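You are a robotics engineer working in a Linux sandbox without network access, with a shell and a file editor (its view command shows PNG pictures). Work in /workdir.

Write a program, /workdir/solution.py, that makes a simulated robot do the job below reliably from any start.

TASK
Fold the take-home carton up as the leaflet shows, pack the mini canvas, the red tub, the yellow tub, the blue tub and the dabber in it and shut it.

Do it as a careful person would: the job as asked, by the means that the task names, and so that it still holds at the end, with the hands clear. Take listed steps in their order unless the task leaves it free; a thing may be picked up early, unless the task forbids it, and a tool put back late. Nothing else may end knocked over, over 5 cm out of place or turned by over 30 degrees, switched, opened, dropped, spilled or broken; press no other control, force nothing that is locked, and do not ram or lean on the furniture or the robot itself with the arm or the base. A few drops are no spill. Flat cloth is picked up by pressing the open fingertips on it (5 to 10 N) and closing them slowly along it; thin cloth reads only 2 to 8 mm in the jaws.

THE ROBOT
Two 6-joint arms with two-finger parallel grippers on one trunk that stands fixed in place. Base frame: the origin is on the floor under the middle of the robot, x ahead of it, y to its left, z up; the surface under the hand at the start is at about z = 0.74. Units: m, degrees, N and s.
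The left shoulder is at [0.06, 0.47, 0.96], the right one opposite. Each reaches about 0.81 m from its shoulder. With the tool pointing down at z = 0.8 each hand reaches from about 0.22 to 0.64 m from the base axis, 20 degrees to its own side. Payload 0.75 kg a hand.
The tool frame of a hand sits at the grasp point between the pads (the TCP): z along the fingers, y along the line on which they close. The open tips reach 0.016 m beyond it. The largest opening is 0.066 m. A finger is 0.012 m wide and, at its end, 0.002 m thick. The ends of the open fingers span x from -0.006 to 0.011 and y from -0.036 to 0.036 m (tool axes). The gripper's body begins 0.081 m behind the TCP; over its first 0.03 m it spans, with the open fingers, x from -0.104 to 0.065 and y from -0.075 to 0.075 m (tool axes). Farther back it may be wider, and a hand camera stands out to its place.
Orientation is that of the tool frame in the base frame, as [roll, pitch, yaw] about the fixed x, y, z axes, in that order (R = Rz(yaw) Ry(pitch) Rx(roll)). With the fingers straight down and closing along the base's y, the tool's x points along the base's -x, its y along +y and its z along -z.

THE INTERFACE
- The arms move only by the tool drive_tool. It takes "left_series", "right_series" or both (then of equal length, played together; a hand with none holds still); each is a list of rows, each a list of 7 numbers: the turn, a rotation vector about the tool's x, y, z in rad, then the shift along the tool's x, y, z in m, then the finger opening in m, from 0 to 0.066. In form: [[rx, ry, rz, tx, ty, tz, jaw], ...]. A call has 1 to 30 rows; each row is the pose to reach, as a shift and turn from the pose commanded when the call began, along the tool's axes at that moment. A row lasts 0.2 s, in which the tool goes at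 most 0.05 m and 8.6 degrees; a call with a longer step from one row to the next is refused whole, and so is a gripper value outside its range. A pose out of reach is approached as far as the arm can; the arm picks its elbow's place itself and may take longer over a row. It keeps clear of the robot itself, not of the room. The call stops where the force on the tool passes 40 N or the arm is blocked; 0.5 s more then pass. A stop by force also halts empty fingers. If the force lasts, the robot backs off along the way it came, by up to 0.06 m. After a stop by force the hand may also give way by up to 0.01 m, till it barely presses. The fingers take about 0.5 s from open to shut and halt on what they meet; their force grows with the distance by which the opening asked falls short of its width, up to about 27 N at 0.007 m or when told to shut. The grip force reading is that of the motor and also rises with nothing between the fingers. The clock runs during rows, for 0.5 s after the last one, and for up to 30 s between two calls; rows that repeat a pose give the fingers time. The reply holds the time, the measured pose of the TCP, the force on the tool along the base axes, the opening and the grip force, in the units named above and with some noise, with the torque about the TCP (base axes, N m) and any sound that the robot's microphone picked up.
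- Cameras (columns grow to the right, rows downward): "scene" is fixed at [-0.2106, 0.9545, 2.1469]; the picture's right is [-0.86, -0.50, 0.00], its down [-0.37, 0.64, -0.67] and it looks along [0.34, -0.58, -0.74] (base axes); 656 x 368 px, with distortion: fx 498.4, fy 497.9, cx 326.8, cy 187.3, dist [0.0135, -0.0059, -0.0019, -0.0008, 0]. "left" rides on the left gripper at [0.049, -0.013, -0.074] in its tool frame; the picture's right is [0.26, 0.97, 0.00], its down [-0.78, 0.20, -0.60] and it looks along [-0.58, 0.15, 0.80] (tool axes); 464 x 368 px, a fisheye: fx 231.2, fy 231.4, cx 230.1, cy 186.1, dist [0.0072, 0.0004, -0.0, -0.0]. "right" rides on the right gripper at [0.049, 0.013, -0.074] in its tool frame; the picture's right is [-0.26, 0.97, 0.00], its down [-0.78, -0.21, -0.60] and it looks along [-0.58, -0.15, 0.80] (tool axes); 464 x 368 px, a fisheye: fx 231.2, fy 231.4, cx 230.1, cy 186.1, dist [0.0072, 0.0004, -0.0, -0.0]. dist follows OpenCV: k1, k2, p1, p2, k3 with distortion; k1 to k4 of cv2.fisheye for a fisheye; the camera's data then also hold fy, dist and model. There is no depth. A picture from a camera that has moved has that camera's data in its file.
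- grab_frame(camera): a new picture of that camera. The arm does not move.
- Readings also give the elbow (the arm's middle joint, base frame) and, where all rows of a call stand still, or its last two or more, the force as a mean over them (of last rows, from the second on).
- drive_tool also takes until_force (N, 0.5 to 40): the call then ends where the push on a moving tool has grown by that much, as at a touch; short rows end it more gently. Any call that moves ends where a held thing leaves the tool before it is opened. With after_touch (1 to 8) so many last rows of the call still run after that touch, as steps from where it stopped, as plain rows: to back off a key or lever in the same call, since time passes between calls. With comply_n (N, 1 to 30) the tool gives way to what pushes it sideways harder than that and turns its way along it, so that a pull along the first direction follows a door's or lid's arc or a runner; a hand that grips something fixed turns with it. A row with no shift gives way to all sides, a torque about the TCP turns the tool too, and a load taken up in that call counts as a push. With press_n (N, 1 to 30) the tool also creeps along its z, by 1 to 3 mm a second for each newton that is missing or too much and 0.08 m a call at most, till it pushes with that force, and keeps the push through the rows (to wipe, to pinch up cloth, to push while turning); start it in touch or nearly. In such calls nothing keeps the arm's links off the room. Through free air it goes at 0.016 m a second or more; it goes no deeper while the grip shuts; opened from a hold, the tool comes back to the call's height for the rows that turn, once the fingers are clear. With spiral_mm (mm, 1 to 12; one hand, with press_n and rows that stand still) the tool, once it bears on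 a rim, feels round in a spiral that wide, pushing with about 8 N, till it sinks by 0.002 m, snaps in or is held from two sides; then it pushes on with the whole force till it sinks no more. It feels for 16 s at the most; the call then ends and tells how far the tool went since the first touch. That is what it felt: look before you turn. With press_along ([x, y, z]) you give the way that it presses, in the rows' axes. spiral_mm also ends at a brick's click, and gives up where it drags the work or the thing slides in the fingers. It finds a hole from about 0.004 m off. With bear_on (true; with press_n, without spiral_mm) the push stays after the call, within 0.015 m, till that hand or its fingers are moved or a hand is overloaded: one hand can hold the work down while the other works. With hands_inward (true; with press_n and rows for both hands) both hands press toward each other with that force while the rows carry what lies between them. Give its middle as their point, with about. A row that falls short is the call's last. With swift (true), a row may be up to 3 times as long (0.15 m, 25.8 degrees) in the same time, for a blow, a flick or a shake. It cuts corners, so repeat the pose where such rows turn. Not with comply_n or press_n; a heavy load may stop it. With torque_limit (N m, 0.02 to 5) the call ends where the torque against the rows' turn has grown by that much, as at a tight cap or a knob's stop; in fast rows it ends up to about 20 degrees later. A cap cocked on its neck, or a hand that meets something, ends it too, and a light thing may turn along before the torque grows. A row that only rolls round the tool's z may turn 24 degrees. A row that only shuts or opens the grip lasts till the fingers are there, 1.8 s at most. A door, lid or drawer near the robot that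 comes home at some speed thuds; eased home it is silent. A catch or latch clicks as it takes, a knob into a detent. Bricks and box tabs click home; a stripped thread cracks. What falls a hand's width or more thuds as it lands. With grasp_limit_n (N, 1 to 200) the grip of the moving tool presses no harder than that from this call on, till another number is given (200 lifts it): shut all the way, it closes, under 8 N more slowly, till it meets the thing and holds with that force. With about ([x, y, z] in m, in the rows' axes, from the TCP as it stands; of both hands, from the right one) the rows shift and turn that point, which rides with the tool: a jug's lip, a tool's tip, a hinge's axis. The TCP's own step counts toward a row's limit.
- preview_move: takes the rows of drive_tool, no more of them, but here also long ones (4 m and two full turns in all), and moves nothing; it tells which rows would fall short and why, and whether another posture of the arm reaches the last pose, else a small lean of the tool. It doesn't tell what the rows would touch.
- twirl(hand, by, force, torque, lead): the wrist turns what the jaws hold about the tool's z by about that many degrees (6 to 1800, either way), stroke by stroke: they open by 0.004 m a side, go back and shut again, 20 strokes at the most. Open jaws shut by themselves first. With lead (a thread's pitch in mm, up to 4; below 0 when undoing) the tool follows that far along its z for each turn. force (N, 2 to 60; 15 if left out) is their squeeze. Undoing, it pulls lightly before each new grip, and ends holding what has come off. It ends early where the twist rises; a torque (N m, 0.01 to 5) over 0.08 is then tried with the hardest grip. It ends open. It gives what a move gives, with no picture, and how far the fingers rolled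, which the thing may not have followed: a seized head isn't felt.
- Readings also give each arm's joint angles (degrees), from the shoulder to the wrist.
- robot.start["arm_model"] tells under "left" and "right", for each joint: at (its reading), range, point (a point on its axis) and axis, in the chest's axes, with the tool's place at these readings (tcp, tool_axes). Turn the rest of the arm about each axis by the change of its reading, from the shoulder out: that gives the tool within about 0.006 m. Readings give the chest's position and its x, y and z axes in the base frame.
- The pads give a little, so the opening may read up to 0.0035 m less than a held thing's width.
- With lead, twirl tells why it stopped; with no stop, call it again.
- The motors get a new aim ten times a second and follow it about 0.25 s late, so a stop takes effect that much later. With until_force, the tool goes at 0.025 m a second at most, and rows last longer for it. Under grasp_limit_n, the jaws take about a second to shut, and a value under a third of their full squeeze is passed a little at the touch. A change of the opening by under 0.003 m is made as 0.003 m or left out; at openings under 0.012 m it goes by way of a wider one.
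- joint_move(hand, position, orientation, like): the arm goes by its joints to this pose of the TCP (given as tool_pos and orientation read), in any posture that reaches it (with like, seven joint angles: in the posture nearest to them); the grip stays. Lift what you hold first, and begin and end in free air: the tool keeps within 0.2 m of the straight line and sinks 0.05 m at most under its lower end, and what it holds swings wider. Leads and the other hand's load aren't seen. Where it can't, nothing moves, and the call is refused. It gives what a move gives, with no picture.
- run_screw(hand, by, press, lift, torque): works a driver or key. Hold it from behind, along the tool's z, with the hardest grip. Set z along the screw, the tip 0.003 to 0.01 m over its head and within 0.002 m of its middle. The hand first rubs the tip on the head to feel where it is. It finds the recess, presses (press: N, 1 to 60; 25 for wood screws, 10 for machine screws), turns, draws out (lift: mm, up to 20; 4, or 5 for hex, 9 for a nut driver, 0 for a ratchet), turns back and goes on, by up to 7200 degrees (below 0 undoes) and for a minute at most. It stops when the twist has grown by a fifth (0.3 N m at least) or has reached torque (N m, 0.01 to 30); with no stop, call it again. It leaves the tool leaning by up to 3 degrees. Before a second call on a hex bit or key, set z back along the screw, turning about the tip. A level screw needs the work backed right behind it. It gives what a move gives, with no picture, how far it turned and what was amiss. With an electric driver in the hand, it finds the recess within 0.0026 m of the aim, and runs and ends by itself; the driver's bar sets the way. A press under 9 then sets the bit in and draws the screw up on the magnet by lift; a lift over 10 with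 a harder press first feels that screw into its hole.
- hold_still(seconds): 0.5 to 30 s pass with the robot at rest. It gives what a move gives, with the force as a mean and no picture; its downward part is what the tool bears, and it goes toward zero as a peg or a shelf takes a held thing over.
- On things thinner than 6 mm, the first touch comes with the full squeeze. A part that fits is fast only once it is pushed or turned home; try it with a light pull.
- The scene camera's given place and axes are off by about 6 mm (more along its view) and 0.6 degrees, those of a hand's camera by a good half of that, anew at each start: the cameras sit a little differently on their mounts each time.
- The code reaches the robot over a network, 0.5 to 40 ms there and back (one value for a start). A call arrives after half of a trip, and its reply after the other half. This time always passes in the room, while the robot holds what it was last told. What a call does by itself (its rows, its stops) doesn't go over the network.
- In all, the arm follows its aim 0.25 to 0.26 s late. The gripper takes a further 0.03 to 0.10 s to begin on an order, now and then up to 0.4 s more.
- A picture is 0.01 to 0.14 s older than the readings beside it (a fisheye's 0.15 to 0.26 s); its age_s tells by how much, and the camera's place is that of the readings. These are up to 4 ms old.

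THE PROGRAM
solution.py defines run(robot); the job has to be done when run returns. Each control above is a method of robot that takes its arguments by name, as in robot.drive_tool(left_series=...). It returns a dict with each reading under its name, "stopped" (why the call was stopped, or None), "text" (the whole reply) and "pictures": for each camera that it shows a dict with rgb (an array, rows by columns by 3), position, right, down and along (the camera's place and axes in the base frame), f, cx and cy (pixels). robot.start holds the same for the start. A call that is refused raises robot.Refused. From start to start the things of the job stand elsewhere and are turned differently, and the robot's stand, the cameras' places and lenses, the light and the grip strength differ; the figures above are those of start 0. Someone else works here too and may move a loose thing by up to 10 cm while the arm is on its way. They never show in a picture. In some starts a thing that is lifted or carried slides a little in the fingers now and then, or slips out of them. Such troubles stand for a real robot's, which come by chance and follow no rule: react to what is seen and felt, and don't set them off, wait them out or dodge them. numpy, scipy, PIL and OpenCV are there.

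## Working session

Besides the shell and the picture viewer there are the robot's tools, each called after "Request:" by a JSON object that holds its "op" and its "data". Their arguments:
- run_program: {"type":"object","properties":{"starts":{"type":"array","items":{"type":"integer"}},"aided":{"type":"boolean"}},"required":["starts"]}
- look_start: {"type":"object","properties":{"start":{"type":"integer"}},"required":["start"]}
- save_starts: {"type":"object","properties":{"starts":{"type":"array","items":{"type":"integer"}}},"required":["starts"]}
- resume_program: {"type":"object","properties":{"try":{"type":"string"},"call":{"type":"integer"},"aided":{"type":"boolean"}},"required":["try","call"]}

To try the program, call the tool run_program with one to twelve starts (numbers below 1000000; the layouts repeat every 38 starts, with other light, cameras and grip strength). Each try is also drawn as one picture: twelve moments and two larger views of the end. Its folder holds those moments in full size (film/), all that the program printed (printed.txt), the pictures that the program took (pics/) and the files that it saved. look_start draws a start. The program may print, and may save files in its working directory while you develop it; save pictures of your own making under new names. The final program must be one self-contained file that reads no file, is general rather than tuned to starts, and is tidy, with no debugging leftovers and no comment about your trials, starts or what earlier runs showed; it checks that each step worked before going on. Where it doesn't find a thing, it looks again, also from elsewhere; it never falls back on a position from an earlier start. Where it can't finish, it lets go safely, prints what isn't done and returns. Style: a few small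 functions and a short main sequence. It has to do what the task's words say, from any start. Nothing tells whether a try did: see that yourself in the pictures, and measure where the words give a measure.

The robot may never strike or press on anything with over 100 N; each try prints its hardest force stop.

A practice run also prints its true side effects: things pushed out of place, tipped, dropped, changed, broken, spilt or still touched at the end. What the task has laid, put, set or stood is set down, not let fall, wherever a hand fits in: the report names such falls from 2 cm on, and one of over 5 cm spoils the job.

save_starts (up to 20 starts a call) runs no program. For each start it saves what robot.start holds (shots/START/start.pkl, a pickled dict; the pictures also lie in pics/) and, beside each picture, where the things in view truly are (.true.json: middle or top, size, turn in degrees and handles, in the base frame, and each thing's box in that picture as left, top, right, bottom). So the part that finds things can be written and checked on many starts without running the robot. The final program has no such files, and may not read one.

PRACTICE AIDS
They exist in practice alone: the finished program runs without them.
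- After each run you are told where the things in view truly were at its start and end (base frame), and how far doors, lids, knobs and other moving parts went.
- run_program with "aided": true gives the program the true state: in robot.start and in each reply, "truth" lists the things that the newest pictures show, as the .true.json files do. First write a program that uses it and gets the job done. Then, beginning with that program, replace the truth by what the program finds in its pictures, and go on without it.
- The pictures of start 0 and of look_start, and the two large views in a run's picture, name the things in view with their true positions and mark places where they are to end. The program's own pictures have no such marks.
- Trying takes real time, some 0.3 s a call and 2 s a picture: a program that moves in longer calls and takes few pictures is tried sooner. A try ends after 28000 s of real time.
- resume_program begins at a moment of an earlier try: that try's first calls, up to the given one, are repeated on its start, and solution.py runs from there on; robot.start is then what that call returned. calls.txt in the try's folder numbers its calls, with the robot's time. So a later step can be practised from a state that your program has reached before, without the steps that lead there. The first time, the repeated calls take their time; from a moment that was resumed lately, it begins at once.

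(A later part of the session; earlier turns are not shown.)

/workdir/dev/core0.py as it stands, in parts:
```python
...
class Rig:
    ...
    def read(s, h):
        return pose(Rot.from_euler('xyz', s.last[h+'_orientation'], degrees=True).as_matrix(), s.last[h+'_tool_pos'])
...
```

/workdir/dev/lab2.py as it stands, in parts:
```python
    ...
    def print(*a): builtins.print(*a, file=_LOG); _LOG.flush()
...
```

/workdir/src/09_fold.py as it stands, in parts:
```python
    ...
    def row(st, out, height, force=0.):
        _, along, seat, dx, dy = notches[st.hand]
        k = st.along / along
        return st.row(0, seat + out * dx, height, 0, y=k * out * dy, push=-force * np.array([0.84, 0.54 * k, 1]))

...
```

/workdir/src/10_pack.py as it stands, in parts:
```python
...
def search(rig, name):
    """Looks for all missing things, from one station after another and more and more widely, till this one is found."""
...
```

```bash
cd /workdir; cat > scratch/el.py <<'E'
import re,sys,glob
run=sys.argv[1]; res={}
for d in sorted(glob.glob(f'runs/{run}_start*'),key=lambda s:int(s.split('start')[1])):
    L=open(d+'/log.txt').read().split('\n'); row=[]; ang={}
    for i,l in enumerate(L):
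        if l.startswith('VAR'):
            _,name,k=l.split(); up=None; edge=None; a0=None
            for m in L[i+1:i+9]:
                if m.startswith('VAR'): break
                if ' down |' in m:
                    g=re.search(name+r'=(-?\d+)',m); a0=g.group(1) if g else '.'
                if ' up |' in m: up=m; break
            if not up: row.append(f'{name[::4]}{k}:?'); continue
            g=re.search(name+r'=(-?\d+)',up); a=g.group(1) if g else '.'
            gr=re.search(r'gap ([\d.]+)/(-?\d+)',up).group(2)
            row.append(f"{name[::4]}{k}:{a0}>{a}/{gr}")
    print(d.split('start')[1],*row)
E
python3 scratch/el.py 042; grep -n '!!' runs/042_start*/log.txt | cut -c1-200 | head -30
```

```text
0 sR2:.>4/7 sR0:0>./0 sR4:.>7/11 sR5:-0>8/11 sR3:0>8/10 sR1:0>9/9 wL1:.>8/6 wL5:1>5/7 wL4:? wL3:.>6/8 wL0:1>./6 wL2:.>./6 sL0:.>13/3 sL4:1>15/5 sL5:1>13/6 sL1:1>16/4 sL3:2>17/5 sL2:3>18/4
1 sR3:.>13/8 sR0:1>14/7 sR1:1>14/8 sR5:1>15/9 sR2:2>17/7 sR4:4>23/8 wL2:.>15/6 wL4:0>12/8 wL3:1>12/8 wL5:0>16/7 wL0:2>17/6 wL1:2>20/6 sL4:.>14/7 sL5:0>14/8 sL1:-0>./0 sL0:.>./0 sL2:.>13/5 sL3:?
2 sR5:.>20/9 sR2:6>23/6 sR1:8>25/7 wL3:.>10/10 wL2:1>12/6 wL0:1>13/7 wL5:1>12/8 wL1:0>11/7 wL4:0>10/10 sL0:.>20/5 sL5:4>24/7 sL2:8>29/4
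3 sR4:.>./0 sR2:.>12/6 sR3:1>15/9 sR1:2>17/8 sR5:? sR0:0>8/8 wL2:.>10/6 wL0:0>10/6 wL4:0>8/8 wL1:1>10/5 wL3:1>7/8 wL5:1>6/8 sL4:.>12/7 sL0:0>15/5 sL1:0>13/4 sL3:0>13/6 sL5:0>12/7 sL2:0>13/4
7 sR4:.>14/8 sR0:1>./0 sR3:.>13/8 sR5:1>16/8 sR2:3>16/6 sR1:3>18/6 sL1:.>34/6 sL2:13>54/2 sL5:24>68/2
8 sR3:.>17/10 sR5:4>24/9 sR0:8>22/6 wL1:.>14/6 wL2:0>12/8 wL5:1>13/9 wL3:0>11/10 wL0:0>13/7 wL4:0>./9 sL3:.>19/7 sL0:5>25/4 sL4:8>32/6
9 sR4:.>18/9 sR1:5>23/6 sR5:7>30/8 wL4:.>18/9 sL2:.>10/4 sL3:1>7/7 sL1:1>11/4 sL5:0>14/6 sL0:0>14/3 sL4:1>12/6
10 sR5:.>16/9 sR3:3>16/8 sR2:3>18/6 wL3:.>19/8 wL1:5>31/7 wL2:12>38/5 sL1:.>21/5 sL3:6>32/6 sL0:12>38/2
13 sR2:.>13/7 sR5:1>17/8 sR0:4>18/6 sR4:4>25/8 sR1:9>24/6 sR3:9>32/8 wL1:.>22/6 wL5:7>32/7 wL3:12>43/6 sL0:.>20/5 sL5:6>29/6 sL1:10>35/3
14 sR4:.>10/8 sR0:-0>12/6 sR1:1>13/6 sR5:-0>16/8 sR2:3>17/7 sR3:4>23/8 wL3:.>12/8 wL5:1>14/8 wL0:0>./0 wL2:.>14/6 wL4:1>13/8 wL1:0>12/6 sL0:.>14/5 sL4:0>14/8 sL1:1>15/6 sL5:? sL2:.>./0 sL3:?
16 sR1:.>14/8 sR0:1>16/7 sR3:2>20/9 wL1:.>18/6 wL5:4>26/8 wL4:8>38/7 sL1:.>21/6 sL3:6>30/7 sL0:11>37/3
18 sR1:.>14/8 sR0:1>18/7 sR3:5>27/8 wL4:.>23/8 wL5:7>33/8 wL3:13>45/5 sL5:.>20/8 sL2:5>23/5 sL0:7>26/4
runs/042_start0/log.txt:92:   !! 155 stopped in row 1 (left hand): the force on the tool passed its limit at 40 N ; 
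runs/042_start1/log.txt:165:   !! 259 left hand out of reach: row 3 (row 3: the arm would meet the other arm; short by 0.016 m and 1.0 degrees) right hand out of reach: row 3 (row 3: the arm would mee
runs/042_start1/log.txt:167:   !! 260 left hand out of reach: row 2 (row 2: the arm would meet the other arm; short by 0.003 m and 0.0 degrees)
runs/042_start1/log.txt:168:   !! 265 stopped in row 2 (right hand): the force on the tool passed its limit at 40 N  (hand on the other arm); 
runs/042_start14/log.txt:153:   !! 240 right hand out of reach: row 3 (row 3: the arm would meet the other arm; short by 0.004 m and 0.0 degrees)
runs/042_start14/log.txt:155:   !! 241 left hand out of reach: row 3 (row 3: the arm would meet the other arm; short by 0.011 m and 0.0 degrees)
runs/042_start14/log.txt:173:   !! 271 stopped in row 4 (right hand): the force on the tool passed its limit at 40 N ; 
runs/042_start3/log.txt:60:   !! 97 stopped in row 12 (left hand): the force on the tool passed its limit at 40 N ; 
runs/042_start7/log.txt:73:   !! 113 left hand out of reach: row 3 (row 3: the arm would meet the robot's body; short by 0.012 m and 1.0 degrees)
runs/042_start9/log.txt:49:   !! 76 stopped in row 3 (right hand): the force on the tool passed its limit at 40 N ; 
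```

```bash
cd /workdir; cat src/07_rig.py src/08_plan.py
```

```text
# ---------------------------------------------------------------- Moving the soft arms
# A row is a true pose of the tool, a finger opening and the force with which the hand is to push there.

STIFFNESS = np.radians([58, 175, 150, 60, 37, 10])
FRICTION = np.array([0.2, 0.85, 0.5, 0.6, 0.35, 0.75])
SAG = np.array([0, -0.25, 0.1, 0, 0, 0])
STAND = np.array([0.177, 0.836])  # x and z of the front top edge of the robot's own stand
PARK = {hand: pose(downward(Y), [0.33, 0, 0.93] + 0.33 * OUTWARD[hand]) for hand in HANDS}


class Arm:
    """One arm's readings and commands."""

    def __init__(self, hand, reply):
        self.hand, self.jaw, self.load = hand, OPEN, None
        self.take(reply)
        self.restart()

    def take(self, reply):
        turn, place, joints, force, self.gap, self.grip = (
            reply[f'{self.hand}_{key}'] for key in ('orientation', 'tool_pos', 'joint angles', 'wrist_force', 'finger_gap', 'grasp_force'))
        self.read = pose(Rotation.from_euler('xyz', turn, degrees=True).as_matrix(), place)
        self.q, self.force = np.delete(joints, 2) * SENSE[self.hand], np.array(force)

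    def restart(self):
        self.command, self.goal, self.aimed, self.push = self.read, self.read, self.q, STILL
        self.slack, self.trim = np.zeros(6), np.zeros(6)

    def opening(self):
        return self.jaw if self.load else OPEN

    def catch_up(self, share=1., most=2):
        """Adds to the next commands what the arm has fallen short by."""
        J = jacobian(self.hand, self.q)[:, :6] * np.repeat([0.1, 1], 3)[:, None]
        miss = np.r_[0.1 * turn_between(self.read, self.goal), (self.goal - self.read)[:3, 3]]
        short = np.degrees(np.linalg.solve(J.T @ J + 1e-4 * np.eye(6), J.T @ miss))
        self.trim, self.aimed = self.trim + np.clip(share * short, -most, most), self.aimed - short

    def order(self, T, push):
        """The pose to command so that the arm comes to T, in spite of its friction, while it pushes with this force."""
        q = np.clip(self.aimed + (solve(self.hand, T) - self.aimed + 180) % 360 - 180, *JOINT_RANGE)
        self.slack = np.clip(self.slack + (q - self.aimed) / 0.3, -1, 1)
        self.aimed, self.goal, self.push = q, T, push
        give = self.slack * FRICTION + SAG + self.trim + push @ jacobian(self.hand, q)[3:, :6] / STIFFNESS
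        return chain(self.hand, np.clip(q + give, *JOINT_RANGE))[0]


def way_points(starts, goals):
    """Even steps from one set of poses to another, turning as the joints would."""
    ends = {hand: (starts[hand], T, solve(hand, starts[hand]), solve(hand, T)) for hand, T in goals.items()}
    size = max(max(abs(q1 - q0).max() / 18, norm((B - A)[:3, 3]) / 0.07, norm(turn_between(A, B)) / 0.3) for A, B, q0, q1 in ends.values())
    return [{hand: pose(chain(hand, q0 + (q1 - q0) * t)[0][:3, :3], (A + (B - A) * t)[:3, 3]) for hand, (A, B, q0, q1) in ends.items()}
            for t in np.linspace(0, 1, int(size + 1.95))[1:]]


def self_room(centres, radii, beside):
    """The least distance in mm from some spheres to the robot's stand and to the spheres of the other arm."""
    gaps = [(norm(centres[:, None] - others) - sizes).min(1) - 0.015 for others, sizes in beside]
    return 1000 * (np.min([norm(np.clip(centres[:, [0, 2]] - STAND, 0, None)), *gaps], 0) - radii).min()


class Rig:
    """The robot, and what is known of the things in front of it."""

    def __init__(self, robot):
        self.robot, self.belief = robot, Belief()
        self.arm = {hand: Arm(hand, robot.start) for hand in HANDS}
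        self.camera = {hand: Camera(robot.start['pictures'][hand], arm.read, arm.gap) for hand, arm in self.arm.items()}
        self.near_edge, self.far_edge, self.boards, self.things = 0., 0.615, [], {}
        self.clicks, self.locked, self.outcomes = 0, {}, []
        self.doing, self.tried, self.bars = None, collections.Counter(), {}

    def tool(self, hand): return self.belief.true_tool(hand, self.arm[hand].read, self.arm[hand].q)
    def wanted(self, hand): return self.belief.true_tool(hand, self.arm[hand].goal, self.arm[hand].aimed)
    def as_read(self, hand, T): return self.belief.true_tool(hand, T, solve(hand, T), -1)
    def angle(self, *names): return sum(self.belief.angles()[name] for name in names)
    def wait(self, seconds): self.take(self.robot.hold_still(seconds=seconds))

    def take(self, reply):
        """Notes a reply; an arm's errors drift as it moves and as its load changes."""
        self.clicks += sum(line.count('click') for line in reply['text'].split('\n') if 'heard' in line)
        for hand, arm in self.arm.items():
            q, force = arm.q, arm.force
            arm.take(reply)
            moved = abs(arm.q - q)
            unrest = min(moved.max() / 3, 1) + norm(arm.force - force) / 15 * (moved.max() > 0.15)
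            drift = np.radians(0.006 * moved + unrest * np.array([0.05, 0.05, 0.07, 0.2, 0.2, 0.2]))
            self.belief.loosen(Belief.ARM[hand], [*drift, *[min(moved.max(), 30) * 2e-5] * 3])

    def views(self, hands):
        time.sleep(0.25)
        return [View(self.robot.grab_frame(camera=hand)['pictures'][hand]['rgb'], self.camera[hand], self.arm[hand]) for hand in hands]

    def adopt(self, views, beliefs):
        """Takes over the one of these beliefs that fits the views best, if it fits at all."""
        best = max((belief.seeing(views) for belief in beliefs), key=lambda belief: belief.score)
        self.told(views, beliefs, best) #dev
        if best.share > 0.5:
            self.belief = best
        for view in views:
            view.eye = self.belief.eye(view)
        return self.belief is best

    def check(self, *hands, guesses=({},), shift=0.002):
        """Looks at the carton, which may have been pushed by about shift, and will only go on if it is recognised."""
        views = self.views(hands)
        for doubt in (shift, 0.01 + shift):
            self.adopt(views, [self.belief.jostled(doubt).guessing(guess) for guess in guesses])
            if self.belief.views is views and self.belief.share > 0.65:
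                break
        if self.belief.views is not views:
            raise Upset('the carton does not look as expected')

    def room(self, hand, T, panels=(), beside=()):
        """The least distance in mm from an arm to the table, the leaflet, these panels, the robot's stand and the other arm."""
        centres, radii = balls(hand, T)
        x, y, z = centres.T
        gaps = [z - TABLE_Z, np.maximum(self.far_edge + 0.36 * (z - TABLE_Z) - x, abs(y) - 0.22)]
        for frame, bounds in zip(panels, HULLS):
            p = apply(inv(frame), centres)
            gaps.append(np.hypot(np.clip(beyond(bounds, p), 0, None), p[:, 2]))
        return min(1000 * (np.min(gaps, 0) - radii).min(), self_room(centres, radii, beside))

    def off_boards(self, points):
        """The least distance in mm from these points to the boards and what lies on them."""
        gaps = [np.maximum(beyond(BOARD_HULL, apply(inv(board), points)), points[:, 2] - TABLE_Z - 0.026).min() for board in self.boards]
        return 1000 * min(gaps, default=1)

    def send(self, rows, **options):
        """Plays rows of commanded pose and opening, split so that no step and no call is too long."""
        even, limit = {hand: [] for hand in rows}, 3 if options.get('swift') else 1
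        for step in zip(*(zip([(self.arm[hand].command,)] + series, series) for hand, series in rows.items())):
            count = int(max(max(norm((b[0] - a[0])[:3, 3]) / 0.049, norm(turn_between(a[0], b[0])) / 0.148) for a, b in step) / limit) + 1
            for hand, (a, b) in zip(rows, step):
                even[hand] += [(between(a[0], b[0], (i + 1) / count), b[1]) for i in range(count)]
        while even[hand]:
            done = self.play({hand: series[:30] for hand, series in even.items()}, options)
            rest = {hand: series[done:] for hand, series in even.items()}
            if done < min(30, len(even[hand])):
                return self.send(rest, **options)
            even = rest

    def play(self, rows, options):
        """Makes one call and returns how many rows it took. Card that slips from the fingers ends a call, but is no upset."""
        call = {}
        for hand, series in rows.items():
            arm = self.arm[hand]
            local = [(inv(arm.command) @ T, float(np.clip(jaw, 0, OPEN))) for T, jaw in series]
            call[hand + '_series'] = [[*Rotation.from_matrix(T[:3, :3]).as_rotvec().tolist(), *T[:3, 3].tolist(), jaw] for T, jaw in local]
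        try:
            reply = self.robot.drive_tool(**call, **options)
        except self.robot.Refused as refusal:
            raise Upset(refusal) from None
        self.take(reply)
        slipped = re.search(r'row (\d+).*left the tool', reply['stopped'] or '')
        for hand, series in rows.items():
            arm = self.arm[hand]
            arm.command, arm.jaw = arm.read if slipped else series[-1][0], series[-1][1]
        if slipped and not any(arm.load for arm in self.arm.values()):
            return int(slipped[1]) - 1
        if reply['stopped'] or 'out of reach' in reply['text']:
            for hand in rows:
                self.arm[hand].restart()
            raise Upset(reply['stopped'] or 'a pose was out of reach')
        return len(series)

    def drive(self, plans, step=0.03, turn=7., jaws_first=False, **options):
        """Takes each hand through its rows, all together and in even steps. In a row without a pose the hand stays."""
        rows, knots = {hand: [] for hand in plans}, []
        jaws_first = jaws_first and any(abs(plan[0][1] - self.arm[hand].jaw) > 0.008 for hand, plan in plans.items())
        for hand, plan in plans.items():
            arm = self.arm[hand]
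            rows[hand] += [(arm.command, plan[0][1])] * bool(jaws_first)
            line = [(arm.goal, plan[0][1] if jaws_first else arm.jaw, arm.push)]
            line += [(arm.goal if T is None else self.as_read(hand, T), jaw, push) for T, jaw, push in plan]
            knots.append(zip(line, line[1:]))
        for ends in zip(*knots):
            count = int(max(max(norm((b[0] - a[0])[:3, 3]) / step, np.degrees(norm(turn_between(a[0], b[0]))) / turn) for a, b in ends)) + 1
            for (hand, (a, b)), t in itertools.product(zip(plans, ends), np.arange(1, count + 1) / count):
                rows[hand].append((self.arm[hand].order(between(a[0], b[0], t), a[2] + (b[2] - a[2]) * t), a[1] + (b[1] - a[1]) * t))
        self.send(rows, **options)

    def enter(self, rows, within=0.002):
        """Brings hands exactly to these rows, which lie in free air."""
        grip = {} if any(self.arm[hand].load for hand in rows) else dict(grasp_limit_n=200)
        self.drive({hand: [row] for hand, row in rows.items()}, jaws_first=True, **grip)
        off = [hand for hand, row in rows.items() if norm(apply(row[0], TIP) - apply(self.tool(hand), TIP)) > within
               or norm(turn_between(self.tool(hand), row[0])) > 15 * within]
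        for hand in off:
            self.arm[hand].catch_up()
        if off:
            self.drive({hand: [rows[hand]] for hand in off})

    def above(self, T, height):
        """A pose raised by at least height in mm, and so far that open fingers clear the card."""
        card = self.belief.points()
        lacking = [card[norm(card[:, :2] - tip[:2]) < 0.04, 2].max(initial=0) + 0.015 - tip[2] for tip in fingertips(T, OPEN)]
        return raised(T, max(height, 1000 * max(lacking)))

    def travel(self, goals):
        """Up, across and down through free air, as high and as wide of the other hand as it takes. A hand without a goal parks."""
        goals, starts = {**PARK, **goals}, {hand: self.wanted(hand) for hand in HANDS}
        card, panels = self.belief.points(), self.belief.frames()

        def aloft(hand, T, higher, wider):
            line = np.linspace(apply(starts[hand], TIP), apply(goals[hand], TIP), 12)
            ceiling = card[norm(card[:, None, :2] - line[:, :2]).min(1) < 0.07, 2].max(initial=0.795) + 0.035 + higher
            return shifted(T, Z * max(0, ceiling - apply(T, TIP)[2]) + wider * OUTWARD[hand])

        routes = []
        for detour in ((0, 0), (0, 0.04), (0.04, 0), (0.04, 0.04), (0.04, 0.09), (0.09, 0.09)):
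            up, over = ({hand: aloft(hand, T, *detour) for hand, T in poses.items()} for poses in (starts, goals))
            across = way_points(up, over)
            play = min((self.room(hand, at[hand], panels, [balls(other(hand), at[other(hand)])]) for at in across[:-1] for hand in HANDS), default=99)
            routes.append((play, way_points(starts, up) + across + way_points(over, goals) if len(across) > 1 else way_points(starts, goals)))
            if play > 8:
                break
        route = max(routes, key=lambda option: option[0])[1] or [goals]
        for arm in self.arm.values():
            arm.trim = np.zeros(6)
        self.drive({hand: [(at[hand], arm.opening(), STILL) for at in route] for hand, arm in self.arm.items()}, 0.1, 22, swift=True)

    def withdraw(self, hands=HANDS):
        """Lifts hands straight off the work and opens them."""
        plans = {}
        for hand in hands:
            arm, T = self.arm[hand], self.wanted(hand)
            clear = self.above(T, 0)
            top = raised(clear, max(0, 1000 * (TABLE_Z + 0.1 - apply(clear, TIP)[2])))
            if (top - T)[2, 3] > 0.004 or arm.jaw < arm.opening():
                arm.trim = np.zeros(6)
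                plans[hand] = [(between(T, clear, 0.15), arm.jaw, STILL), (clear, arm.jaw, STILL), (top, arm.opening(), STILL)]
        if plans:
            self.drive(plans, 0.045)

    def retreat(self):
        """Lets go of the card and lifts one hand after the other after an upset, and brings the commands back in step with the arms."""
        for _ in range(3):
            try:
                for hand in sorted(HANDS, key=lambda hand: -apply(self.tool(hand), TIP)[2]):
                    arm, T = self.arm[hand], self.tool(hand)
                    jaw = arm.jaw if arm.load or arm.gap < 0.0015 else max(arm.jaw, arm.gap + 0.016)
                    arm.trim = np.zeros(6)
                    self.drive({hand: [(raised(T, mm), jaw, STILL) for mm in (0, 0, 15, max(15, 1000 * (0.87 - T[2, 3])))]})
                for hand, arm in self.arm.items():
                    q = np.clip(solve(hand, arm.read), *JOINT_RANGE)
                    T = chain(hand, q)[0]
                    turn, like = Rotation.from_matrix(T[:3, :3]).as_euler('xyz', degrees=True), np.insert(q * SENSE[hand], 2, 0)
                    self.take(self.robot.joint_move(hand=hand, position=T[:3, 3].tolist(), orientation=turn.tolist(), like=like.tolist()))
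                    arm.restart()
                    arm.command = T
                return
            except (Upset, self.robot.Refused):
                continue


# ---------------------------------------------------------------- Choosing how the hands stand

LEANS = (-30, -18, -8, 8, 18, 30)
EARS = ('fearR', 'fearL', 'bearR', 'bearL')


class Stance:
    """A hand astride a crease. Places are in mm: x outward from the crease, y along it, z up from the parent panel.
    The hand leans along the crease and tilts across it; side says which finger is the outer one."""

    def __init__(self, rig, hand, name, along, lean, tilt, side):
        self.rig, self.hand, self.name, self.along, self.lean, self.tilt, self.side = rig, hand, name, along, lean, tilt, side
        self.key, self.frame, self.score = (rig.doing, hand, name, lean, side), None, -np.inf

    def locate(self, panels):
        parent, point, axis, _ = PANELS[self.name]
        out = np.cross(Z, axis)
        self.frame = panels[NAMES.index(parent)] @ pose(np.column_stack([out, -axis, Z]), point + abs(axis) * self.along / 1000 + Z * CARD / 2)

    def look(self, **doubts):
        self.rig.check(self.hand, **doubts)
        self.locate(self.rig.belief.frames())

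    def enter(self, row):
        self.rig.enter({self.hand: row})

    def axes(self, tilt=0.):
        return rot(Y, -self.tilt - tilt) @ rot(X, self.lean) @ downward(self.side * X)

    def row(self, finger, x, z, gap, tilt=0., push=STILL, y=0., jaw=None):
        """Puts the inner (-1) or outer (1) fingertip, or their middle (0), at a place; tilt leans the wrist inward."""
        R = self.axes(tilt)
        corner = TIP + [-0.0049 * np.clip(R[2, 0] * 12, -1, 1), finger * self.side * gap / 2000, 0]
        return self.frame @ pose(R, np.array([x, y, z]) / 1000 - R @ corner), max(0, gap if jaw is None else jaw) / 1000, self.frame[:3, :3] @ push

    def bulge(self, finger, toward, depth):
        """How far the finger's last stretch stands out from its tip in a direction."""
        R = self.axes()
        foot = 3.7 - 4.9 * np.clip(R[2, 0] * 12, -1, 1)
        corners = [(x - foot, finger * self.side * y, -d) for d in (0, depth) for x in (-1.2 - .346 * d, 8.6 + .209 * d) for y in (.092 * d, 2.2 + .406 * d)]
        return (corners @ R.T @ toward).max()


def some(rows):
    return [rows[k] for k in sorted({round(k) for k in np.linspace(0, len(rows) - 1, 6)})]


def strained(hand, row):
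    """The pose that has to be commanded for a row's push."""
    q = solve(hand, row[0])
    return chain(hand, q + row[2] @ jacobian(hand, q)[3:, :6] / STIFFNESS)[0]


def ease(hand, rows):
    """A score for how far these rows keep the arm from its limits; it is good above 4 and doubtful below 0."""
    play = comfort(hand, [row[0] for row in rows])
    return min(15, play, 4 * play - 9)


def finger_room(rig, T, gap, card):
    """The least distance in mm from the fingers to the boards, the robot's stand and some points of the card."""
    tips, shanks = fingertips(T, gap), fingertips(shifted(T, -0.07 * T[:3, 2]), gap + 0.04)
    stand = self_room(np.vstack([tips, shanks]), np.array([0.006, 0.006, 0.03, 0.03]), ())
    return min(rig.off_boards(tips) - 6, stand, 1000 * norm(card[:, None] - apply(T, [-0.025 * Z, -0.045 * Z])).min(initial=1) - 15)


def choose(rig, hand, name, path, alongs, tilts=(0,), leans=LEANS, cost=0.12, beside=(), later=None, clear_of=()):
    """The stance in which a path leaves the arm the most play, beside the other hand's rows and with the fingers clear of some panels.
    Early places and tilts, small leans and untried stances are preferred."""
    panels, hurdles = rig.belief.frames(), rig.belief.guessing(later or {}).frames()
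    card = rig.belief.points()[np.isin(EDGE_PANEL, [NAMES.index(panel) for panel in clear_of])]
    commanded = [balls(other(hand), strained(other(hand), row)) for row in beside]
    beside, best, bar = [balls(other(hand), row[0]) for row in beside], None, -np.inf
    for along, tilt, lean, side in itertools.product(alongs, tilts, sorted(leans, key=abs), (1, -1)):
        stance = Stance(rig, hand, name, along, lean, tilt, side)
        price, stale = cost * abs(lean) + min(2, 20 * cost) * tilts.index(tilt) + abs(along - alongs[0]) / 20, 2 * min(2, rig.tried[stance.key])
        if 15 - price - stale < bar:
            continue
        stance.locate(panels)
        rows = path(stance)
        price += abs(solve(hand, rows[0][0]) - rig.arm[hand].q).max() / 100
        stance.score = ease(hand, rows) - price
        for row in some(rows):
            if stance.score - stale > bar:
                room = min(rig.room(hand, row[0], hurdles, beside), finger_room(rig, *row[:2], card), self_room(*balls(hand, strained(hand, row)), commanded) + 8)
                stance.score = min(stance.score, room / 2 - price)
        if stance.score - stale > bar:
            best, bar = stance, stance.score - stale
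    return best


def approach(rig, places):
    """Brings the open hands over the first rows of their stances, by so many mm, and checks the carton from there."""
    rig.tried.update(stance.key for stance in places)
    print(' stances', *[f'{s.name} {s.hand[0]} along {s.along:.0f} lean {s.lean} tilt {s.tilt} side {s.side} score {s.score:.1f};' for s in places]) #dev
    rig.travel({stance.hand: rig.above(row[0], height) for stance, (row, height) in places.items()})
    rig.check(*(stance.hand for stance in places))
    for stance in places:
        stance.locate(rig.belief.frames())


def bear(rig, hand, reading):
    """Presses down where a hand stands till the arm's force reading is about that."""
    arm = rig.arm[hand]
    for _ in range(4):
        force = max(2, norm(arm.push))
        more = np.clip(0.6 * (reading - norm(arm.force)), -3, min(7, 22 - force))
        if abs(more) < 1.5:
            break
        rig.drive({hand: [(None, arm.jaw, -(force + more) * Z)]})


def brace(row, force):
    """The holding hand's push against the working hand's row."""
    return -force * Z - 0.55 * row[2] * [1, 1, 0]


class Team:
    """One hand works at a crease while the shut fingertips of the other hold the carton down on the table.
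    hold gives a crease, places along it and a distance inside it for that hand."""

    def __init__(self, rig, hand, name, path, alongs, hold, hold_tilts=(0, 15, -15, 30, -30, 42, -42), later=None, **ranges):
        self.rig, self.hand, self.arm, self.force = rig, hand, rig.arm[hand], 0.
        self.inside = hold[2] if callable(hold[2]) else lambda stance: hold[2]

        def worker(beside): return choose(rig, hand, name, path, alongs, beside=beside, later=later, **ranges)

        def holder(rows, beside):
            push = brace(max(rows, key=lambda row: norm(row[2][:2])), 10)
            def spot(stance): return [(*stance.row(1, -self.inside(stance), 0, 0)[:2], push)]
            stance = choose(rig, other(hand), hold[0], spot, hold[1], hold_tilts, (-42, -30, -15, 0, 15, 30, 42), 0.03, beside, later, EARS)
            return stance, spot(stance)

        def worse(pair): return min(stance.score for stance in pair)

        alone, pairs = path(worker(())), []
        for beside in (some(alone), ()):
            if not pairs or worse(pairs[0]) < 4:
                first = worker(holder(alone, beside)[1])
                second, spot = holder(path(first), some(path(first)))
                pairs.append((first if first.score > 5 else worker(spot), second))
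        self.worker, self.holder = max(pairs, key=worse)
        self.score = min(self.worker.score, self.holder.score, 500 * (apply(self.held()[0], TIP)[0] - rig.near_edge - 0.006))

    def held(self, height=0., force=0.):
        return self.holder.row(1, -self.inside(self.holder), height, 0, push=-force * Z)

    def begin(self, row, height=40, reading=25):
        """Brings the working hand over its first row, presses the carton down and looks where that has left it."""
        rig, hand = self.rig, self.holder.hand
        approach(rig, {self.worker: (row, height), self.holder: (self.held(), 65)})
        rig.drive({hand: [self.held(35), self.held(8), self.held(0, 4)]}, jaws_first=True, grasp_limit_n=200)
        if (rig.tool(hand) - self.held()[0])[2, 3] > 0.009:
            raise Upset('the holding hand has landed on an edge')
        bear(rig, hand, reading)
        self.force = norm(rig.arm[hand].push)
        self.worker.look(shift=0.006)

    def work(self, rows, every=99, tag='', **options):
        """Drives the working hand under load, so many rows at a time, and braces the carton against it."""
        for k in range(0, len(rows), every):
            if k and norm(self.arm.force) < 22:
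                self.arm.catch_up(0.7, 3)
            part = rows[k:k + every]
            braced = [(None, 0, brace(row, self.force)) for row in part]
            self.rig.drive({self.hand: part, self.holder.hand: braced}, **options)
            if tag: self.rig.state(tag, self.hand, self.holder.hand) #dev
        self.arm.trim = np.zeros(6)
```

```bash
cd /workdir; cat src/11_job.py
```

```text
# ---------------------------------------------------------------- The job

GOOD, MOVE_COST, HOPELESS = 4, 2.5, -14

# For each flap: the hand that folds it, its place along the crease, places for the other hand, and how far inside that one holds.
FLAPS = dict(sideR=('right', -15, [0, 15], 134), sideL=('right', -15, [0, 15], 134),
             wingL=('left', 250, [0, -15], 128), wingR=('left', 250, [0, -15], 128),
             flap=('left', 0, [0, -20, 20], 145), front=('right', 0, [0, -20, 20], 140))


def stand(rig, name):
    """The next action toward standing a flap up."""
    hand, along, beside, inside = FLAPS[name]
    angle, height = rig.angle(name), free_edge(rig, name)[0] * sind(free_edge(rig, name)[1])
    if angle > 38:
        apart = np.sign(beside[-1]) * (name != 'flap')
        return lay(rig, name, hand, along - apart * np.array([30, 45, 10]), (name, along + apart * np.array([55, 35, 75]), inside - 20 * abs(apart)))
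    scoops_ahead = rig.tried['scoop'] - rig.tried['start_flap']
    action = start_flap if height < (8 if scoops_ahead > 1 else 4 if scoops_ahead > -2 else 2) else scoop
    return action(rig, name, hand, [along], (name, along + np.array(beside), inside))


def turn_in(rig, name):
    return fold_ear(rig, name, 'right' if name.startswith('fear') else 'left')


def make_front(rig, name):
    wall, lip = rig.angle(name), rig.angle('top', 'inner')
    if wall + lip < 36:
        return stand(rig, name)
    return crease_lip(rig) if lip < 42 - 6 * rig.tried['crease_lip'] else roll_front(rig)


def make_back(rig, name):
    return lift_lid(rig) if rig.angle(name, 'lid') < 5 and rig.tried['lift_lid'] < 2 + rig.tried['raise_back'] else raise_back(rig)


def rolled(rig, name): return min(258, rig.angle(name, 'top', 'inner')) + 5 * min(1, rig.clicks)
def lifted(rig, name): return rig.angle(name, 'lid')
def packed(rig, name): return name in rig.things and in_carton(rig, rig.things[name])
def closed(rig, name): return min(rig.angle('back', name) - 90, rig.angle('back') + 4, rig.angle('flap') + 50)


# A step takes actions till its progress reaches aim, or after some repeats least. It is taken up again if its progress
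# falls below keep before its stage is over. home is where the carton best lies for it.
Step = collections.namedtuple('Step', 'what name action progress aim least keep home')
STAGES = [[*(Step('the sides', name, stand, Rig.angle, 76, 70, 60, (0.39, -0.11, 5)) for name in ('sideR', 'sideL')),
           *(Step('the ears', name, turn_in, Rig.angle, 60, 55, 45, (0.385, -0.07, 6)) for name in ('fearR', 'fearL')),
           *(Step('the ears', name, turn_in, Rig.angle, 84, 76, 0, (0.385, -0.07, 6)) for name in ('bearR', 'bearL')),
           Step('the front wall', 'front', make_front, rolled, 262, 257, 0, (0.4, -0.08, 0))],
          [*(Step('the wings', name, stand, Rig.angle, 88, 85, 80, (0.385, -0.15, 0)) for name in ('wingL', 'wingR')),
           Step('the flap', 'flap', stand, Rig.angle, 55, 50, 40, (0.385, -0.15, 0)),
           *(Step('the back wall', name, turn_in, Rig.angle, 80, 74, 70, (0.385, -0.085, 0)) for name in ('bearR', 'bearL'))],
          [Step('the back wall', 'back', make_back, lifted, 34, 28, 0, (0.385, -0.085, 0))],
          [Step('the ' + name, name, pack, packed, 1, 1, 1, (0.385, -0.085, 0)) for name in PLACES],
          [Step('the lid', 'lid', shut, closed, 85, 83, 0, (0.385, -0.085, 0))]]


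def survey(rig):
    """Finds the blank, the table's edge and the boards."""
    views = views_from(rig, STATIONS[1]) + views_from(rig, STATIONS[0])
    for hand, camera in rig.camera.items():
        camera.tint = table_tint([view for view in views if view.hand == hand])
    T = find(views[:2], carton_shape({}), np.array([0.43, -0.1, TABLE_Z]), 0.2, range(-48, 49, 4), 0.005)[1]
    rig.belief = rig.belief.placed(T)
    if not rig.adopt(views, [rig.belief]):
        recover(rig)
    rig.near_edge, rig.far_edge = table_edge(views), max(rig.far_edge, rig.belief.points()[:, 0].max() + 0.01)
    for view in views[2:]:
        score, T = find([view], [('board', BOARD)], [0.48, 0, TABLE_Z] + 0.41 * OUTWARD[view.hand], 0.22, range(0, 180, 6), 0.004)
        print(f' board {score:.2f}', T[:2, 3].round(3), round(yaw_of(T)), 'edge', round(rig.near_edge, 3)) #dev
        rig.boards += [T] * int(score > 0.25)


def suspected(rig, T):
    """The states in which the last action may have left a carton that lies at about T."""
    loose = rig.belief.placed(T, 0.008).guessing(rig.belief.angles(), 2.5).guessing(rig.locked, 1.5)
    return [loose.guessing(outcome) for outcome in (*filter(None, rig.outcomes), {})]


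def recover(rig):
    """Gets both hands clear, and finds the carton again from one station after another."""
    rig.retreat()
    for station in STATIONS[1:] + STATIONS[:1]:
        try:
            views, was = views_from(rig, station), rig.belief.carton()
        except Upset:
            rig.retreat()
            continue
        T = find(views, carton_shape(rig.belief.angles()), was[:3, 3], 0.15, yaw_of(was) + np.arange(-48, 49, 4), 0.005)[1]
        if rig.adopt(views, suspected(rig, was) + suspected(rig, T)):
            return
    raise GaveUp("the carton can't be made out")


def review(rig):
    """Lifts the hands off the carton and looks at what has become of it."""
    for hand in sorted(HANDS, key=lambda hand: norm(rig.arm[hand].push)):
        rig.withdraw([hand])
    views = rig.views(HANDS)
    if not rig.adopt(views, suspected(rig, rig.belief.carton())):
        raise Upset('the carton does not look as expected')
    before = rig.belief.angles() #dev
    rig.belief = rig.belief.mended(views, rig.locked)
    for n in HINGES: abs(before[n] - rig.angle(n)) > 6 and print('MENDED', n, round(before[n]), round(rig.angle(n)), rig.truth.get(n, {}).get('now')) #dev


def perform(rig, plan):
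    rig.doing = plan.__name__
    try:
        next(plan, None)
        if rig.outcomes:
            review(rig)
    except Upset as why:
        print('UPSET', rig.robot.n, why) #dev
        recover(rig)
    rig.report() #dev
    rig.tried[rig.doing] += 1
    rig.outcomes = []


def rating(rig, plan):
    rig.doing = plan.__name__
    return next(plan)


def move_carton(rig, target):
    return (carry if max(rig.angle('sideL'), rig.angle('sideR')) > 55 else slide)(rig, target)


def better_place(rig, step, score):
    """A free place near the step's home where its next action would go clearly better than here, if there is one."""
    real, here = rig.belief, rig.belief.carton()
    card, home = apply(inv(here), real.points()[::5]), np.array([max(step.home[0], rig.near_edge + 0.09), *step.home[1:]])
    def at(cell): return on_table(*home + np.multiply(cell, [0.02, 0.02, 10]))
    def free(T): return rig.off_boards(apply(T, card)) > 6 and T[0, 3] > rig.near_edge + 0.05 and apply(T, card)[:, 0].max() < rig.far_edge

    cells = [cell for cell in itertools.product(range(-2, 4), range(-5, 6), range(-3, 4)) if free(at(cell)) and free(between(here, at(cell), 0.6))]
    values, best = {}, (0, 0, 0)
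    while cells and len(values) < 10 and values.get(best, -np.inf) < GOOD:
        cell = min(cells, key=lambda cell: norm(np.subtract(cell, best)) + 0.3 * norm(cell))
        cells.remove(cell)
        rig.belief = real.placed(at(cell))
        value, rig.belief = rating(rig, step.action(rig, step.name)), real
        values[cell] = min(value, rating(rig, move_carton(rig, at(cell))) + GOOD) if value > score + MOVE_COST else value
        best = max(values, key=values.get)
    print(f' here {score:.1f};', *(f'{cell} {value:.1f}'.replace(', ', ',') for cell, value in values.items())) #dev
    return at(best) if values.get(best, -np.inf) > score + MOVE_COST else None


def attempt(rig, step):
    """Takes a step's next action, after moving the carton if the arms can't do it well where it lies."""
    for may_move in (True, True, False):
        mark(rig, step) #dev
        plan = step.action(rig, step.name)
        score = rating(rig, plan)
        target = better_place(rig, step, score) if may_move and score < GOOD - MOVE_COST else None
        if target is None:
            break
        move = move_carton(rig, target)
        rating(rig, move)
        print('MOVE', move.__name__, target[:2, 3].round(3), round(yaw_of(target))) #dev
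        perform(rig, move)
    if score < HOPELESS:
        raise GaveUp(f'the hands have no way to get at {step.what}')
    print('ACT', step.name, plan.__name__, round(score, 1)) #dev
    perform(rig, plan)


def work_through(rig, stage):
    """Works at the first step of a stage that is not done, or has come undone, till none is left."""
    tried = collections.defaultdict(collections.Counter)
    while True:
        step = next((step for step in stage if step.progress(rig, step.name) < rig.bars.get(step, step.aim)), None)
        rig.bars.update({done: done.keep for done in stage[:stage.index(step) if step else None]})
        if step is None:
            return
        rig.tried = tried[step]
        if rig.tried['attempts'] >= 20:
            raise GaveUp(f'{step.what} failed time after time')
        rig.tried['attempts'] += 1
        attempt(rig, step)
        rig.bars[step] = np.interp(rig.tried[rig.doing], [1, 3], [step.aim, step.least])


def stand_back(rig):
    """Puts back whatever is still held, and parks the hands."""
    try:
        for hand, arm in rig.arm.items():
            if arm.load:
                rig.travel({hand: raised(arm.load.taken_at, 50)})
                set_down(rig, hand, arm.load.taken_at)
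        rig.withdraw()
        rig.travel({})
    except Upset:
        rig.retreat()


def run(robot):
    rig = Rig(robot)
    try:
        survey(rig)
        for stage in STAGES:
            work_through(rig, stage)
            rig.locked = TRAY
    except (GaveUp, Upset) as why:
        to_do = (step.what for stage in STAGES for step in stage if rig.bars.get(step) != step.keep)
        print(f'Stopped: {why}. Not done:', ', '.join(dict.fromkeys(to_do)))
    stand_back(rig)
```

```bash
cd /workdir; cat scratch/rl.py | head -30; python3 scratch/rl.py 041 3 2>&1 | cut -c1-190 | head -150
```

```text
import re,sys,glob
for f in sorted(sum((glob.glob(f'/workdir/runs/{r}_start*/log.txt') for r in sys.argv[1].split(',')),[]), key=lambda f:int(re.search(r'start(\d+)',f)[1])):
    t=open(f).read(); S={}; k=0
    for blk in t.split('== mark')[1:]:
        out=[]
        for l in blk.split('\n'):
            if l.startswith(' #'):
                S.update({a:int(b) for a,b in re.findall(r'(\w+)=(-?\d+)',l)})
                if ' over ' in l:
                    F=re.search(r'F\[(.*?)\]',l)[1].split()
                    g=lambda n:S.get(n,0)
                    out.append(f"{g('front')}+{g('top')}+{g('inner')} s{g('sideL')},{g('sideR')} e{g('fearL')},{g('fearR')} F{F[2]}")
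        if len(out)>=3:
            k+=1
            if k<=int(sys.argv[2]): print(re.search(r'start(\d+)',f)[1],'OK ' if 'click' in blk else 'BAD',' | '.join(out[:10]))
2 BAD 56+67+1 s77,76 e79,78 F4 | 74+73+1 s77,76 e91,93 F4 | 78+76+4 s77,76 e98,101 F-1 | 90+76+4 s82,76 e114,117 F3 | 93+74+4 s82,76 e121,122 F12 | 93+62+2 s82,76 e112,114 F6 | 93+68+4 s82,7
2 BAD 60+72+2 s81,78 e83,81 F4 | 66+88+5 s81,78 e92,96 F1 | 73+88+5 s81,81 e103,107 F1 | 82+88+5 s86,85 e115,120 F0 | 92+63+2 s86,85 e115,106 F13 | 92+75+8 s86,85 e106,106 F3 | 92+89+13 s92,
2 BAD 59+76+3 s81,92 e83,81 F5 | 68+88+5 s81,92 e96,99 F-1 | 75+88+5 s83,92 e106,110 F-1 | 80+88+5 s86,92 e113,117 F-1 | 94+62+2 s79,92 e118,133 F9 | 94+71+4 s82,92 e116,115 F3
3 BAD 28+31+0 s77,75 e77,76 F-5 | 54+47+2 s77,75 e77,76 F3 | 54+47+-3 s77,75 e77,76 F11 | 20+104+4 s77,75 e77,76 F2 | 24+77+2 s73,75 e77,76 F4 | 15+65+2 s73,75 e77,76 F3 | 12+52+0 s73,75 e77
3 BAD 55+65+0 s73,75 e78,76 F3 | 70+72+0 s73,75 e87,88 F4 | 81+63+0 s73,75 e96,97 F6 | 86+77+3 s81,75 e108,111 F5 | 93+77+3 s83,75 e119,120 F9 | 93+64+3 s83,75 e115,116 F4 | 93+72+3 s83,75 e
3 BAD 55+66+1 s82,75 e82,80 F3 | 68+75+1 s82,75 e84,84 F3 | 80+70+1 s82,75 e92,96 F-5 | 87+76+1 s83,75 e104,108 F2 | 92+69+1 s83,75 e118,111 F11 | 92+64+1 s83,75 e118,119 F6 | 92+67+1 s82,75
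7 BAD 56+58+7 s76,73 e78,76 F5 | 72+64+7 s76,73 e86,88 F6 | 84+58+7 s76,73 e99,101 F5 | 92+65+9 s80,73 e112,115 F3 | 93+67+9 s80,82 e119,119 F12 | 93+55+8 s80,82 e106,107 F5 | 93+57+14 s80,8
7 BAD 58+62+21 s80,82 e81,80 F4 | 70+70+24 s80,82 e96,100 F-0 | 79+70+24 s80,82 e107,111 F0 | 86+68+24 s84,82 e116,121 F3 | 102+52+18 s72,82 e148,147 F9 | 102+49+18 s70,82 e142,142 F-1 | 102
7 BAD 69+62+20 s72,82 e88,89 F6 | 77+64+23 s75,82 e103,104 F-0 | 88+64+23 s79,82 e118,119 F-1 | 98+52+19 s74,82 e133,144 F7 | 102+52+19 s71,82 e145,144 F4 | 102+52+17 s71,82 e145,144 F17
8 BAD 25+55+-1 s76,75 e76,75 F7 | 22+115+-2 s76,75 e78,79 F14 | 67+103+-2 s76,78 e120,121 F13 | 69+105+-6 s76,80 e122,123 F20 | 89+93+-6 s76,87 e133,133 F21 | 89+93+-6 s76,87 e133,133 F25 | 
8 BAD 59+79+3 s80,87 e82,81 F5 | 66+91+5 s80,87 e98,100 F2 | 74+94+5 s85,87 e111,113 F5 | 91+80+5 s85,87 e114,113 F6
8 OK  57+80+3 s80,87 e82,81 F5 | 67+91+5 s80,87 e98,100 F0 | 73+91+5 s84,87 e108,109 F1 | 82+91+5 s88,87 e120,122 F-2 | 91+67+2 s88,87 e106,106 F9 | 91+80+8 s88,87 e102,102 F1 | 91+92+14 s92
9 OK  55+61+0 s78,74 e78,76 F4 | 69+72+2 s78,74 e83,86 F5 | 82+62+2 s78,74 e95,98 F6 | 88+74+4 s78,80 e107,112 F4 | 92+77+4 s78,84 e112,118 F13 | 92+59+2 s78,82 e110,102 F5 | 92+72+4 s78,85 
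10 OK  56+64+1 s77,74 e79,77 F5 | 70+73+1 s77,74 e85,88 F3 | 74+77+4 s77,74 e94,98 F-4 | 85+77+4 s80,74 e109,113 F2 | 94+71+4 s80,74 e120,120 F12 | 94+60+2 s80,74 e105,106 F2 | 94+60+5 s80,7
13 BAD 12+19+0 s76,75 e75,75 F-5 | 12+19+0 s76,75 e75,75 F-1 | 12+19+0 s76,75 e75,75 F3 | 12+19+0 s76,75 e75,75 F-5 | 12+19+0 s76,75 e75,75 F3 | 12+19+0 s76,75 e75,75 F3 | 12+19+0 s76,75 e75
13 BAD 64+37+1 s76,75 e81,80 F-5 | 81+43+1 s76,75 e87,87 F3 | 87+43+1 s76,75 e95,96 F3 | 90+70+7 s82,75 e108,111 F6 | 92+70+7 s84,75 e113,116 F15 | 92+57+5 s84,75 e113,114 F7 | 92+69+5 s84,7
13 OK  62+35+7 s84,77 e83,81 F1 | 81+44+7 s84,77 e87,87 F3 | 86+41+7 s84,77 e89,92 F1 | 87+62+16 s84,81 e94,102 F4 | 91+66+13 s84,83 e99,107 F10 | 91+52+9 s84,83 e112,107 F5 | 91+65+9 s84,83
14 OK  53+64+0 s76,74 e77,75 F5 | 70+73+2 s76,74 e86,88 F4 | 84+64+2 s76,74 e99,101 F6 | 88+75+2 s82,74 e110,114 F3 | 92+78+4 s85,74 e114,119 F11 | 92+63+2 s85,74 e114,104 F6 | 92+66+8 s85,7
16 BAD 30+27+2 s77,73 e75,75 F-5 | 57+41+0 s77,73 e79,77 F-2 | 71+24+-5 s77,73 e84,83 F7 | 26+96+1 s77,73 e75,75 F6
16 BAD 29+33+-5 s77,73 e75,75 F-5 | 57+48+-5 s77,73 e79,77 F-0 | 62+46+-10 s77,73 e81,79 F7 | 24+101+-3 s77,73 e75,75 F4 | 92+91+-3 s77,88 e160,163 F23 | 92+91+-3 s77,88 e160,163 F23 | 92+91
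```

```bash
cd /workdir; cat src/03_model.py; cat scratch/roll2.sh; ls runs | grep 041
```

```text
# ---------------------------------------------------------------- The carton's build
# Its frame lies under the middle of the base, with y toward the lid. L and R are its left and right as seen from the front
# wall; fear and bear are the front and back ears.

CARD = 0.0028
SPAN = dict(side=48.5, front=48.2, top=6.8, inner=44.6, back=48., lid=183.2, wing=40.6, flap=38.7)
SLOTS = [np.array([(k * 33, -92.1), (k * 69.5, -92.1), (k * 69.5, -87.3), (k * 33, -87.3)][::-k]) / 1000 for k in (-1, 1)]


def cut_blank():
    """For each panel its parent, a point on its crease, the crease's axis and its outline on the flat blank."""
    middle = dict(base=(None, 0, 1, [(91.5, -96.5), (91.5, 96.5)]),
                  front=('base', -96.5, -1, [(93.6, -144.7), (93.6, -96.5)]),
                  top=('front', -144.7, -1, [(89.7, -151.5), (90, -144.7)]),
                  inner=('top', -151.5, -1, [(32.5, -196.1), (35, -199), (66, -199), (68.5, -196.1), (86.6, -196.1), (89.7, -151.5)]),
                  back=('base', 96.5, 1, [(92, 96.5), (92, 144.5)]),
                  lid=('back', 144.5, 1, [(86.7, 144.5), (86.7, 327.7)]),
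                  flap=('lid', 327.7, 1, [(81.5, 327.7), (69.5, 366.4)]))
    right = dict(side=('base', (91.5, 0), (0, -1), [(91.5, -93.3), (140, -93.3), (140, 93.3), (91.5, 93.3)]),
                 fear=('side', (0, -93.3), (-1, 0), [(95.3, -152), (128, -152), (138.1, -133), (138.1, -93.3), (95.3, -93.3)]),
                 bear=('side', (0, 93.3), (1, 0), [(95.3, 93.3), (138.1, 93.3), (138.1, 128), (128, 147.1), (95.3, 147.1)]),
                 wing=('lid', (86.7, 0), (0, -1), [(86.7, 149.2), (97, 152.4), (107, 160.6), (117, 173.6), (127.3, 193), (127.3, 304.5), (86.7, 320.2)]))
    panels = {name: (parent, (0, y), (sense, 0), half + [(-u, v) for u, v in half[::-1]]) for name, (parent, y, sense, half) in middle.items()}
    for (end, k), (name, (parent, point, axis, outline)) in itertools.product((('L', -1), ('R', 1)), right.items()):
        panels[name + end] = parent + end * (parent in right), (k * point[0], point[1]), (axis[0], k * axis[1]), [(k * u, v) for u, v in outline][::k]
    return {name: (parent, np.array([*point, 500 * CARD]) / 1000, np.array([*axis, 0.]), np.array(outline) / 1000)
            for name, (parent, point, axis, outline) in panels.items()}


PANELS = cut_blank()
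NAMES = list(PANELS)
HINGES = NAMES[1:]


def lineage(name):
    return [] if name == 'base' else lineage(PANELS[name][0]) + [name]


def fold(angles):
    """Each panel's pose in the carton's frame at these crease angles."""
    frames = {'base': np.eye(4)}
    for name in HINGES:
        parent, point, axis, _ = PANELS[name]
        R = rot(axis, angles.get(name, 0.))
        frames[name] = frames[parent] @ pose(R, point - R @ point)
    return frames


def hull(outline):
    """Outward normals and distances of the lines that bound an outline."""
    planes = ConvexHull(outline).equations
    return planes[:, :2], -planes[:, 2]


def beyond(bounds, points):
    """How far points lie outside a hull, seen from above; below 0 inside it."""
    return (points[..., :2] @ bounds[0].T - bounds[1]).max(-1)


MOVED_BY = np.array([[hinge in lineage(name) for hinge in HINGES] for name in NAMES])
HULLS = [hull(PANELS[name][3]) for name in NAMES]


def border_points():
    """Points along the panels' borders: panel, place, outward normal, and the panel that is creased on there (or -1)."""
    found = []
    for i, name in enumerate(NAMES):
        for outline in [PANELS[name][3]] + SLOTS * (name == 'base'):
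            for a, b in zip(outline, np.roll(outline, -1, 0)):
                out, count = unit([(b - a)[1], -(b - a)[0]]), round(norm(b - a) / 0.005)
                for p in a + np.outer(np.arange(count) + 0.5, b - a) / max(count, 1):
                    joined = [j for j, bounds in enumerate(HULLS) if j != i and beyond(bounds, p + 0.0005 * out) < 0]
                    if not joined or joined[0] > i:
                        found += [(i, (*p, z), (*out, 0), joined[0] if joined else -1) for z in (0, CARD)]
    return [np.array(column) for column in zip(*found)]


EDGE_PANEL, EDGE_POINT, EDGE_OUT, EDGE_CREASE = border_points()


def panel_hits(frames, eye, points):
    """For each panel, where the line of sight to each point meets it (1 is at the point), or inf."""
    hits = np.full((len(NAMES), len(points)), np.inf)
    for i, bounds in enumerate(HULLS):
        start = apply(inv(frames[i]), eye)
        ray = apply(inv(frames[i]), points) - start
        for z in (0.0003, CARD - 0.0003):
            t = (z - start[2]) / np.where(abs(ray[:, 2]) < 1e-9, 1e-9, ray[:, 2])
            hits[i] = np.minimum(hits[i], np.where((beyond(bounds, start + ray * t[:, None]) < -0.0003) & (t > 0), t, np.inf))
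    return hits


#!/bin/bash
GREP=${GREP:-'^(UPSET|GAVEUP|ERROR)|Error|click'} W=${W:-110} python3 sim/batch.py - "C=(.40,-.08,0),edge=.26,off=1,mu_f=.7,mu_c=.45,opts=dict(log=1,touch=1,first='front',until=8)" \
 "fold=dict(E(75,70,front=40,top=52),bearL=95,bearR=95),seed=1" "fold=dict(E(78,74,front=14,top=52),bearL=95,bearR=95),seed=2" "fold=dict(E(85,66,front=14,top=55),bearL=95,bearR=95),seed=3" "fold=dict(E(82,70,front=14,top=48),bearL=95,bearR=95),seed=4" \
 "fold=dict(E(75,72,front=14,top=58),bearL=95,bearR=95),seed=5,mu_c=.6" "fold=dict(E(84,62,front=14,top=50),bearL=95,bearR=95),seed=6,mu_c=.6" "fold=dict(E(72,70,front=14,top=52),bearL=95,bearR=95),seed=7" "fold=dict(E(78,78,front=35,top=52),bearL=95,bearR=95),seed=8,mu_c=.3" "$@" | sed -e ':a;N;$!ba;s/\n   / | /g' | sed 's/bear.=[0-9]*[ ,]//g; s/at \[.*peak/peak/; s/fold=dict//' | cut -c1-230
041_start0
041_start1
041_start10
041_start13
041_start14
041_start16
041_start2
041_start3
041_start5
041_start7
041_start8
041_start9
```

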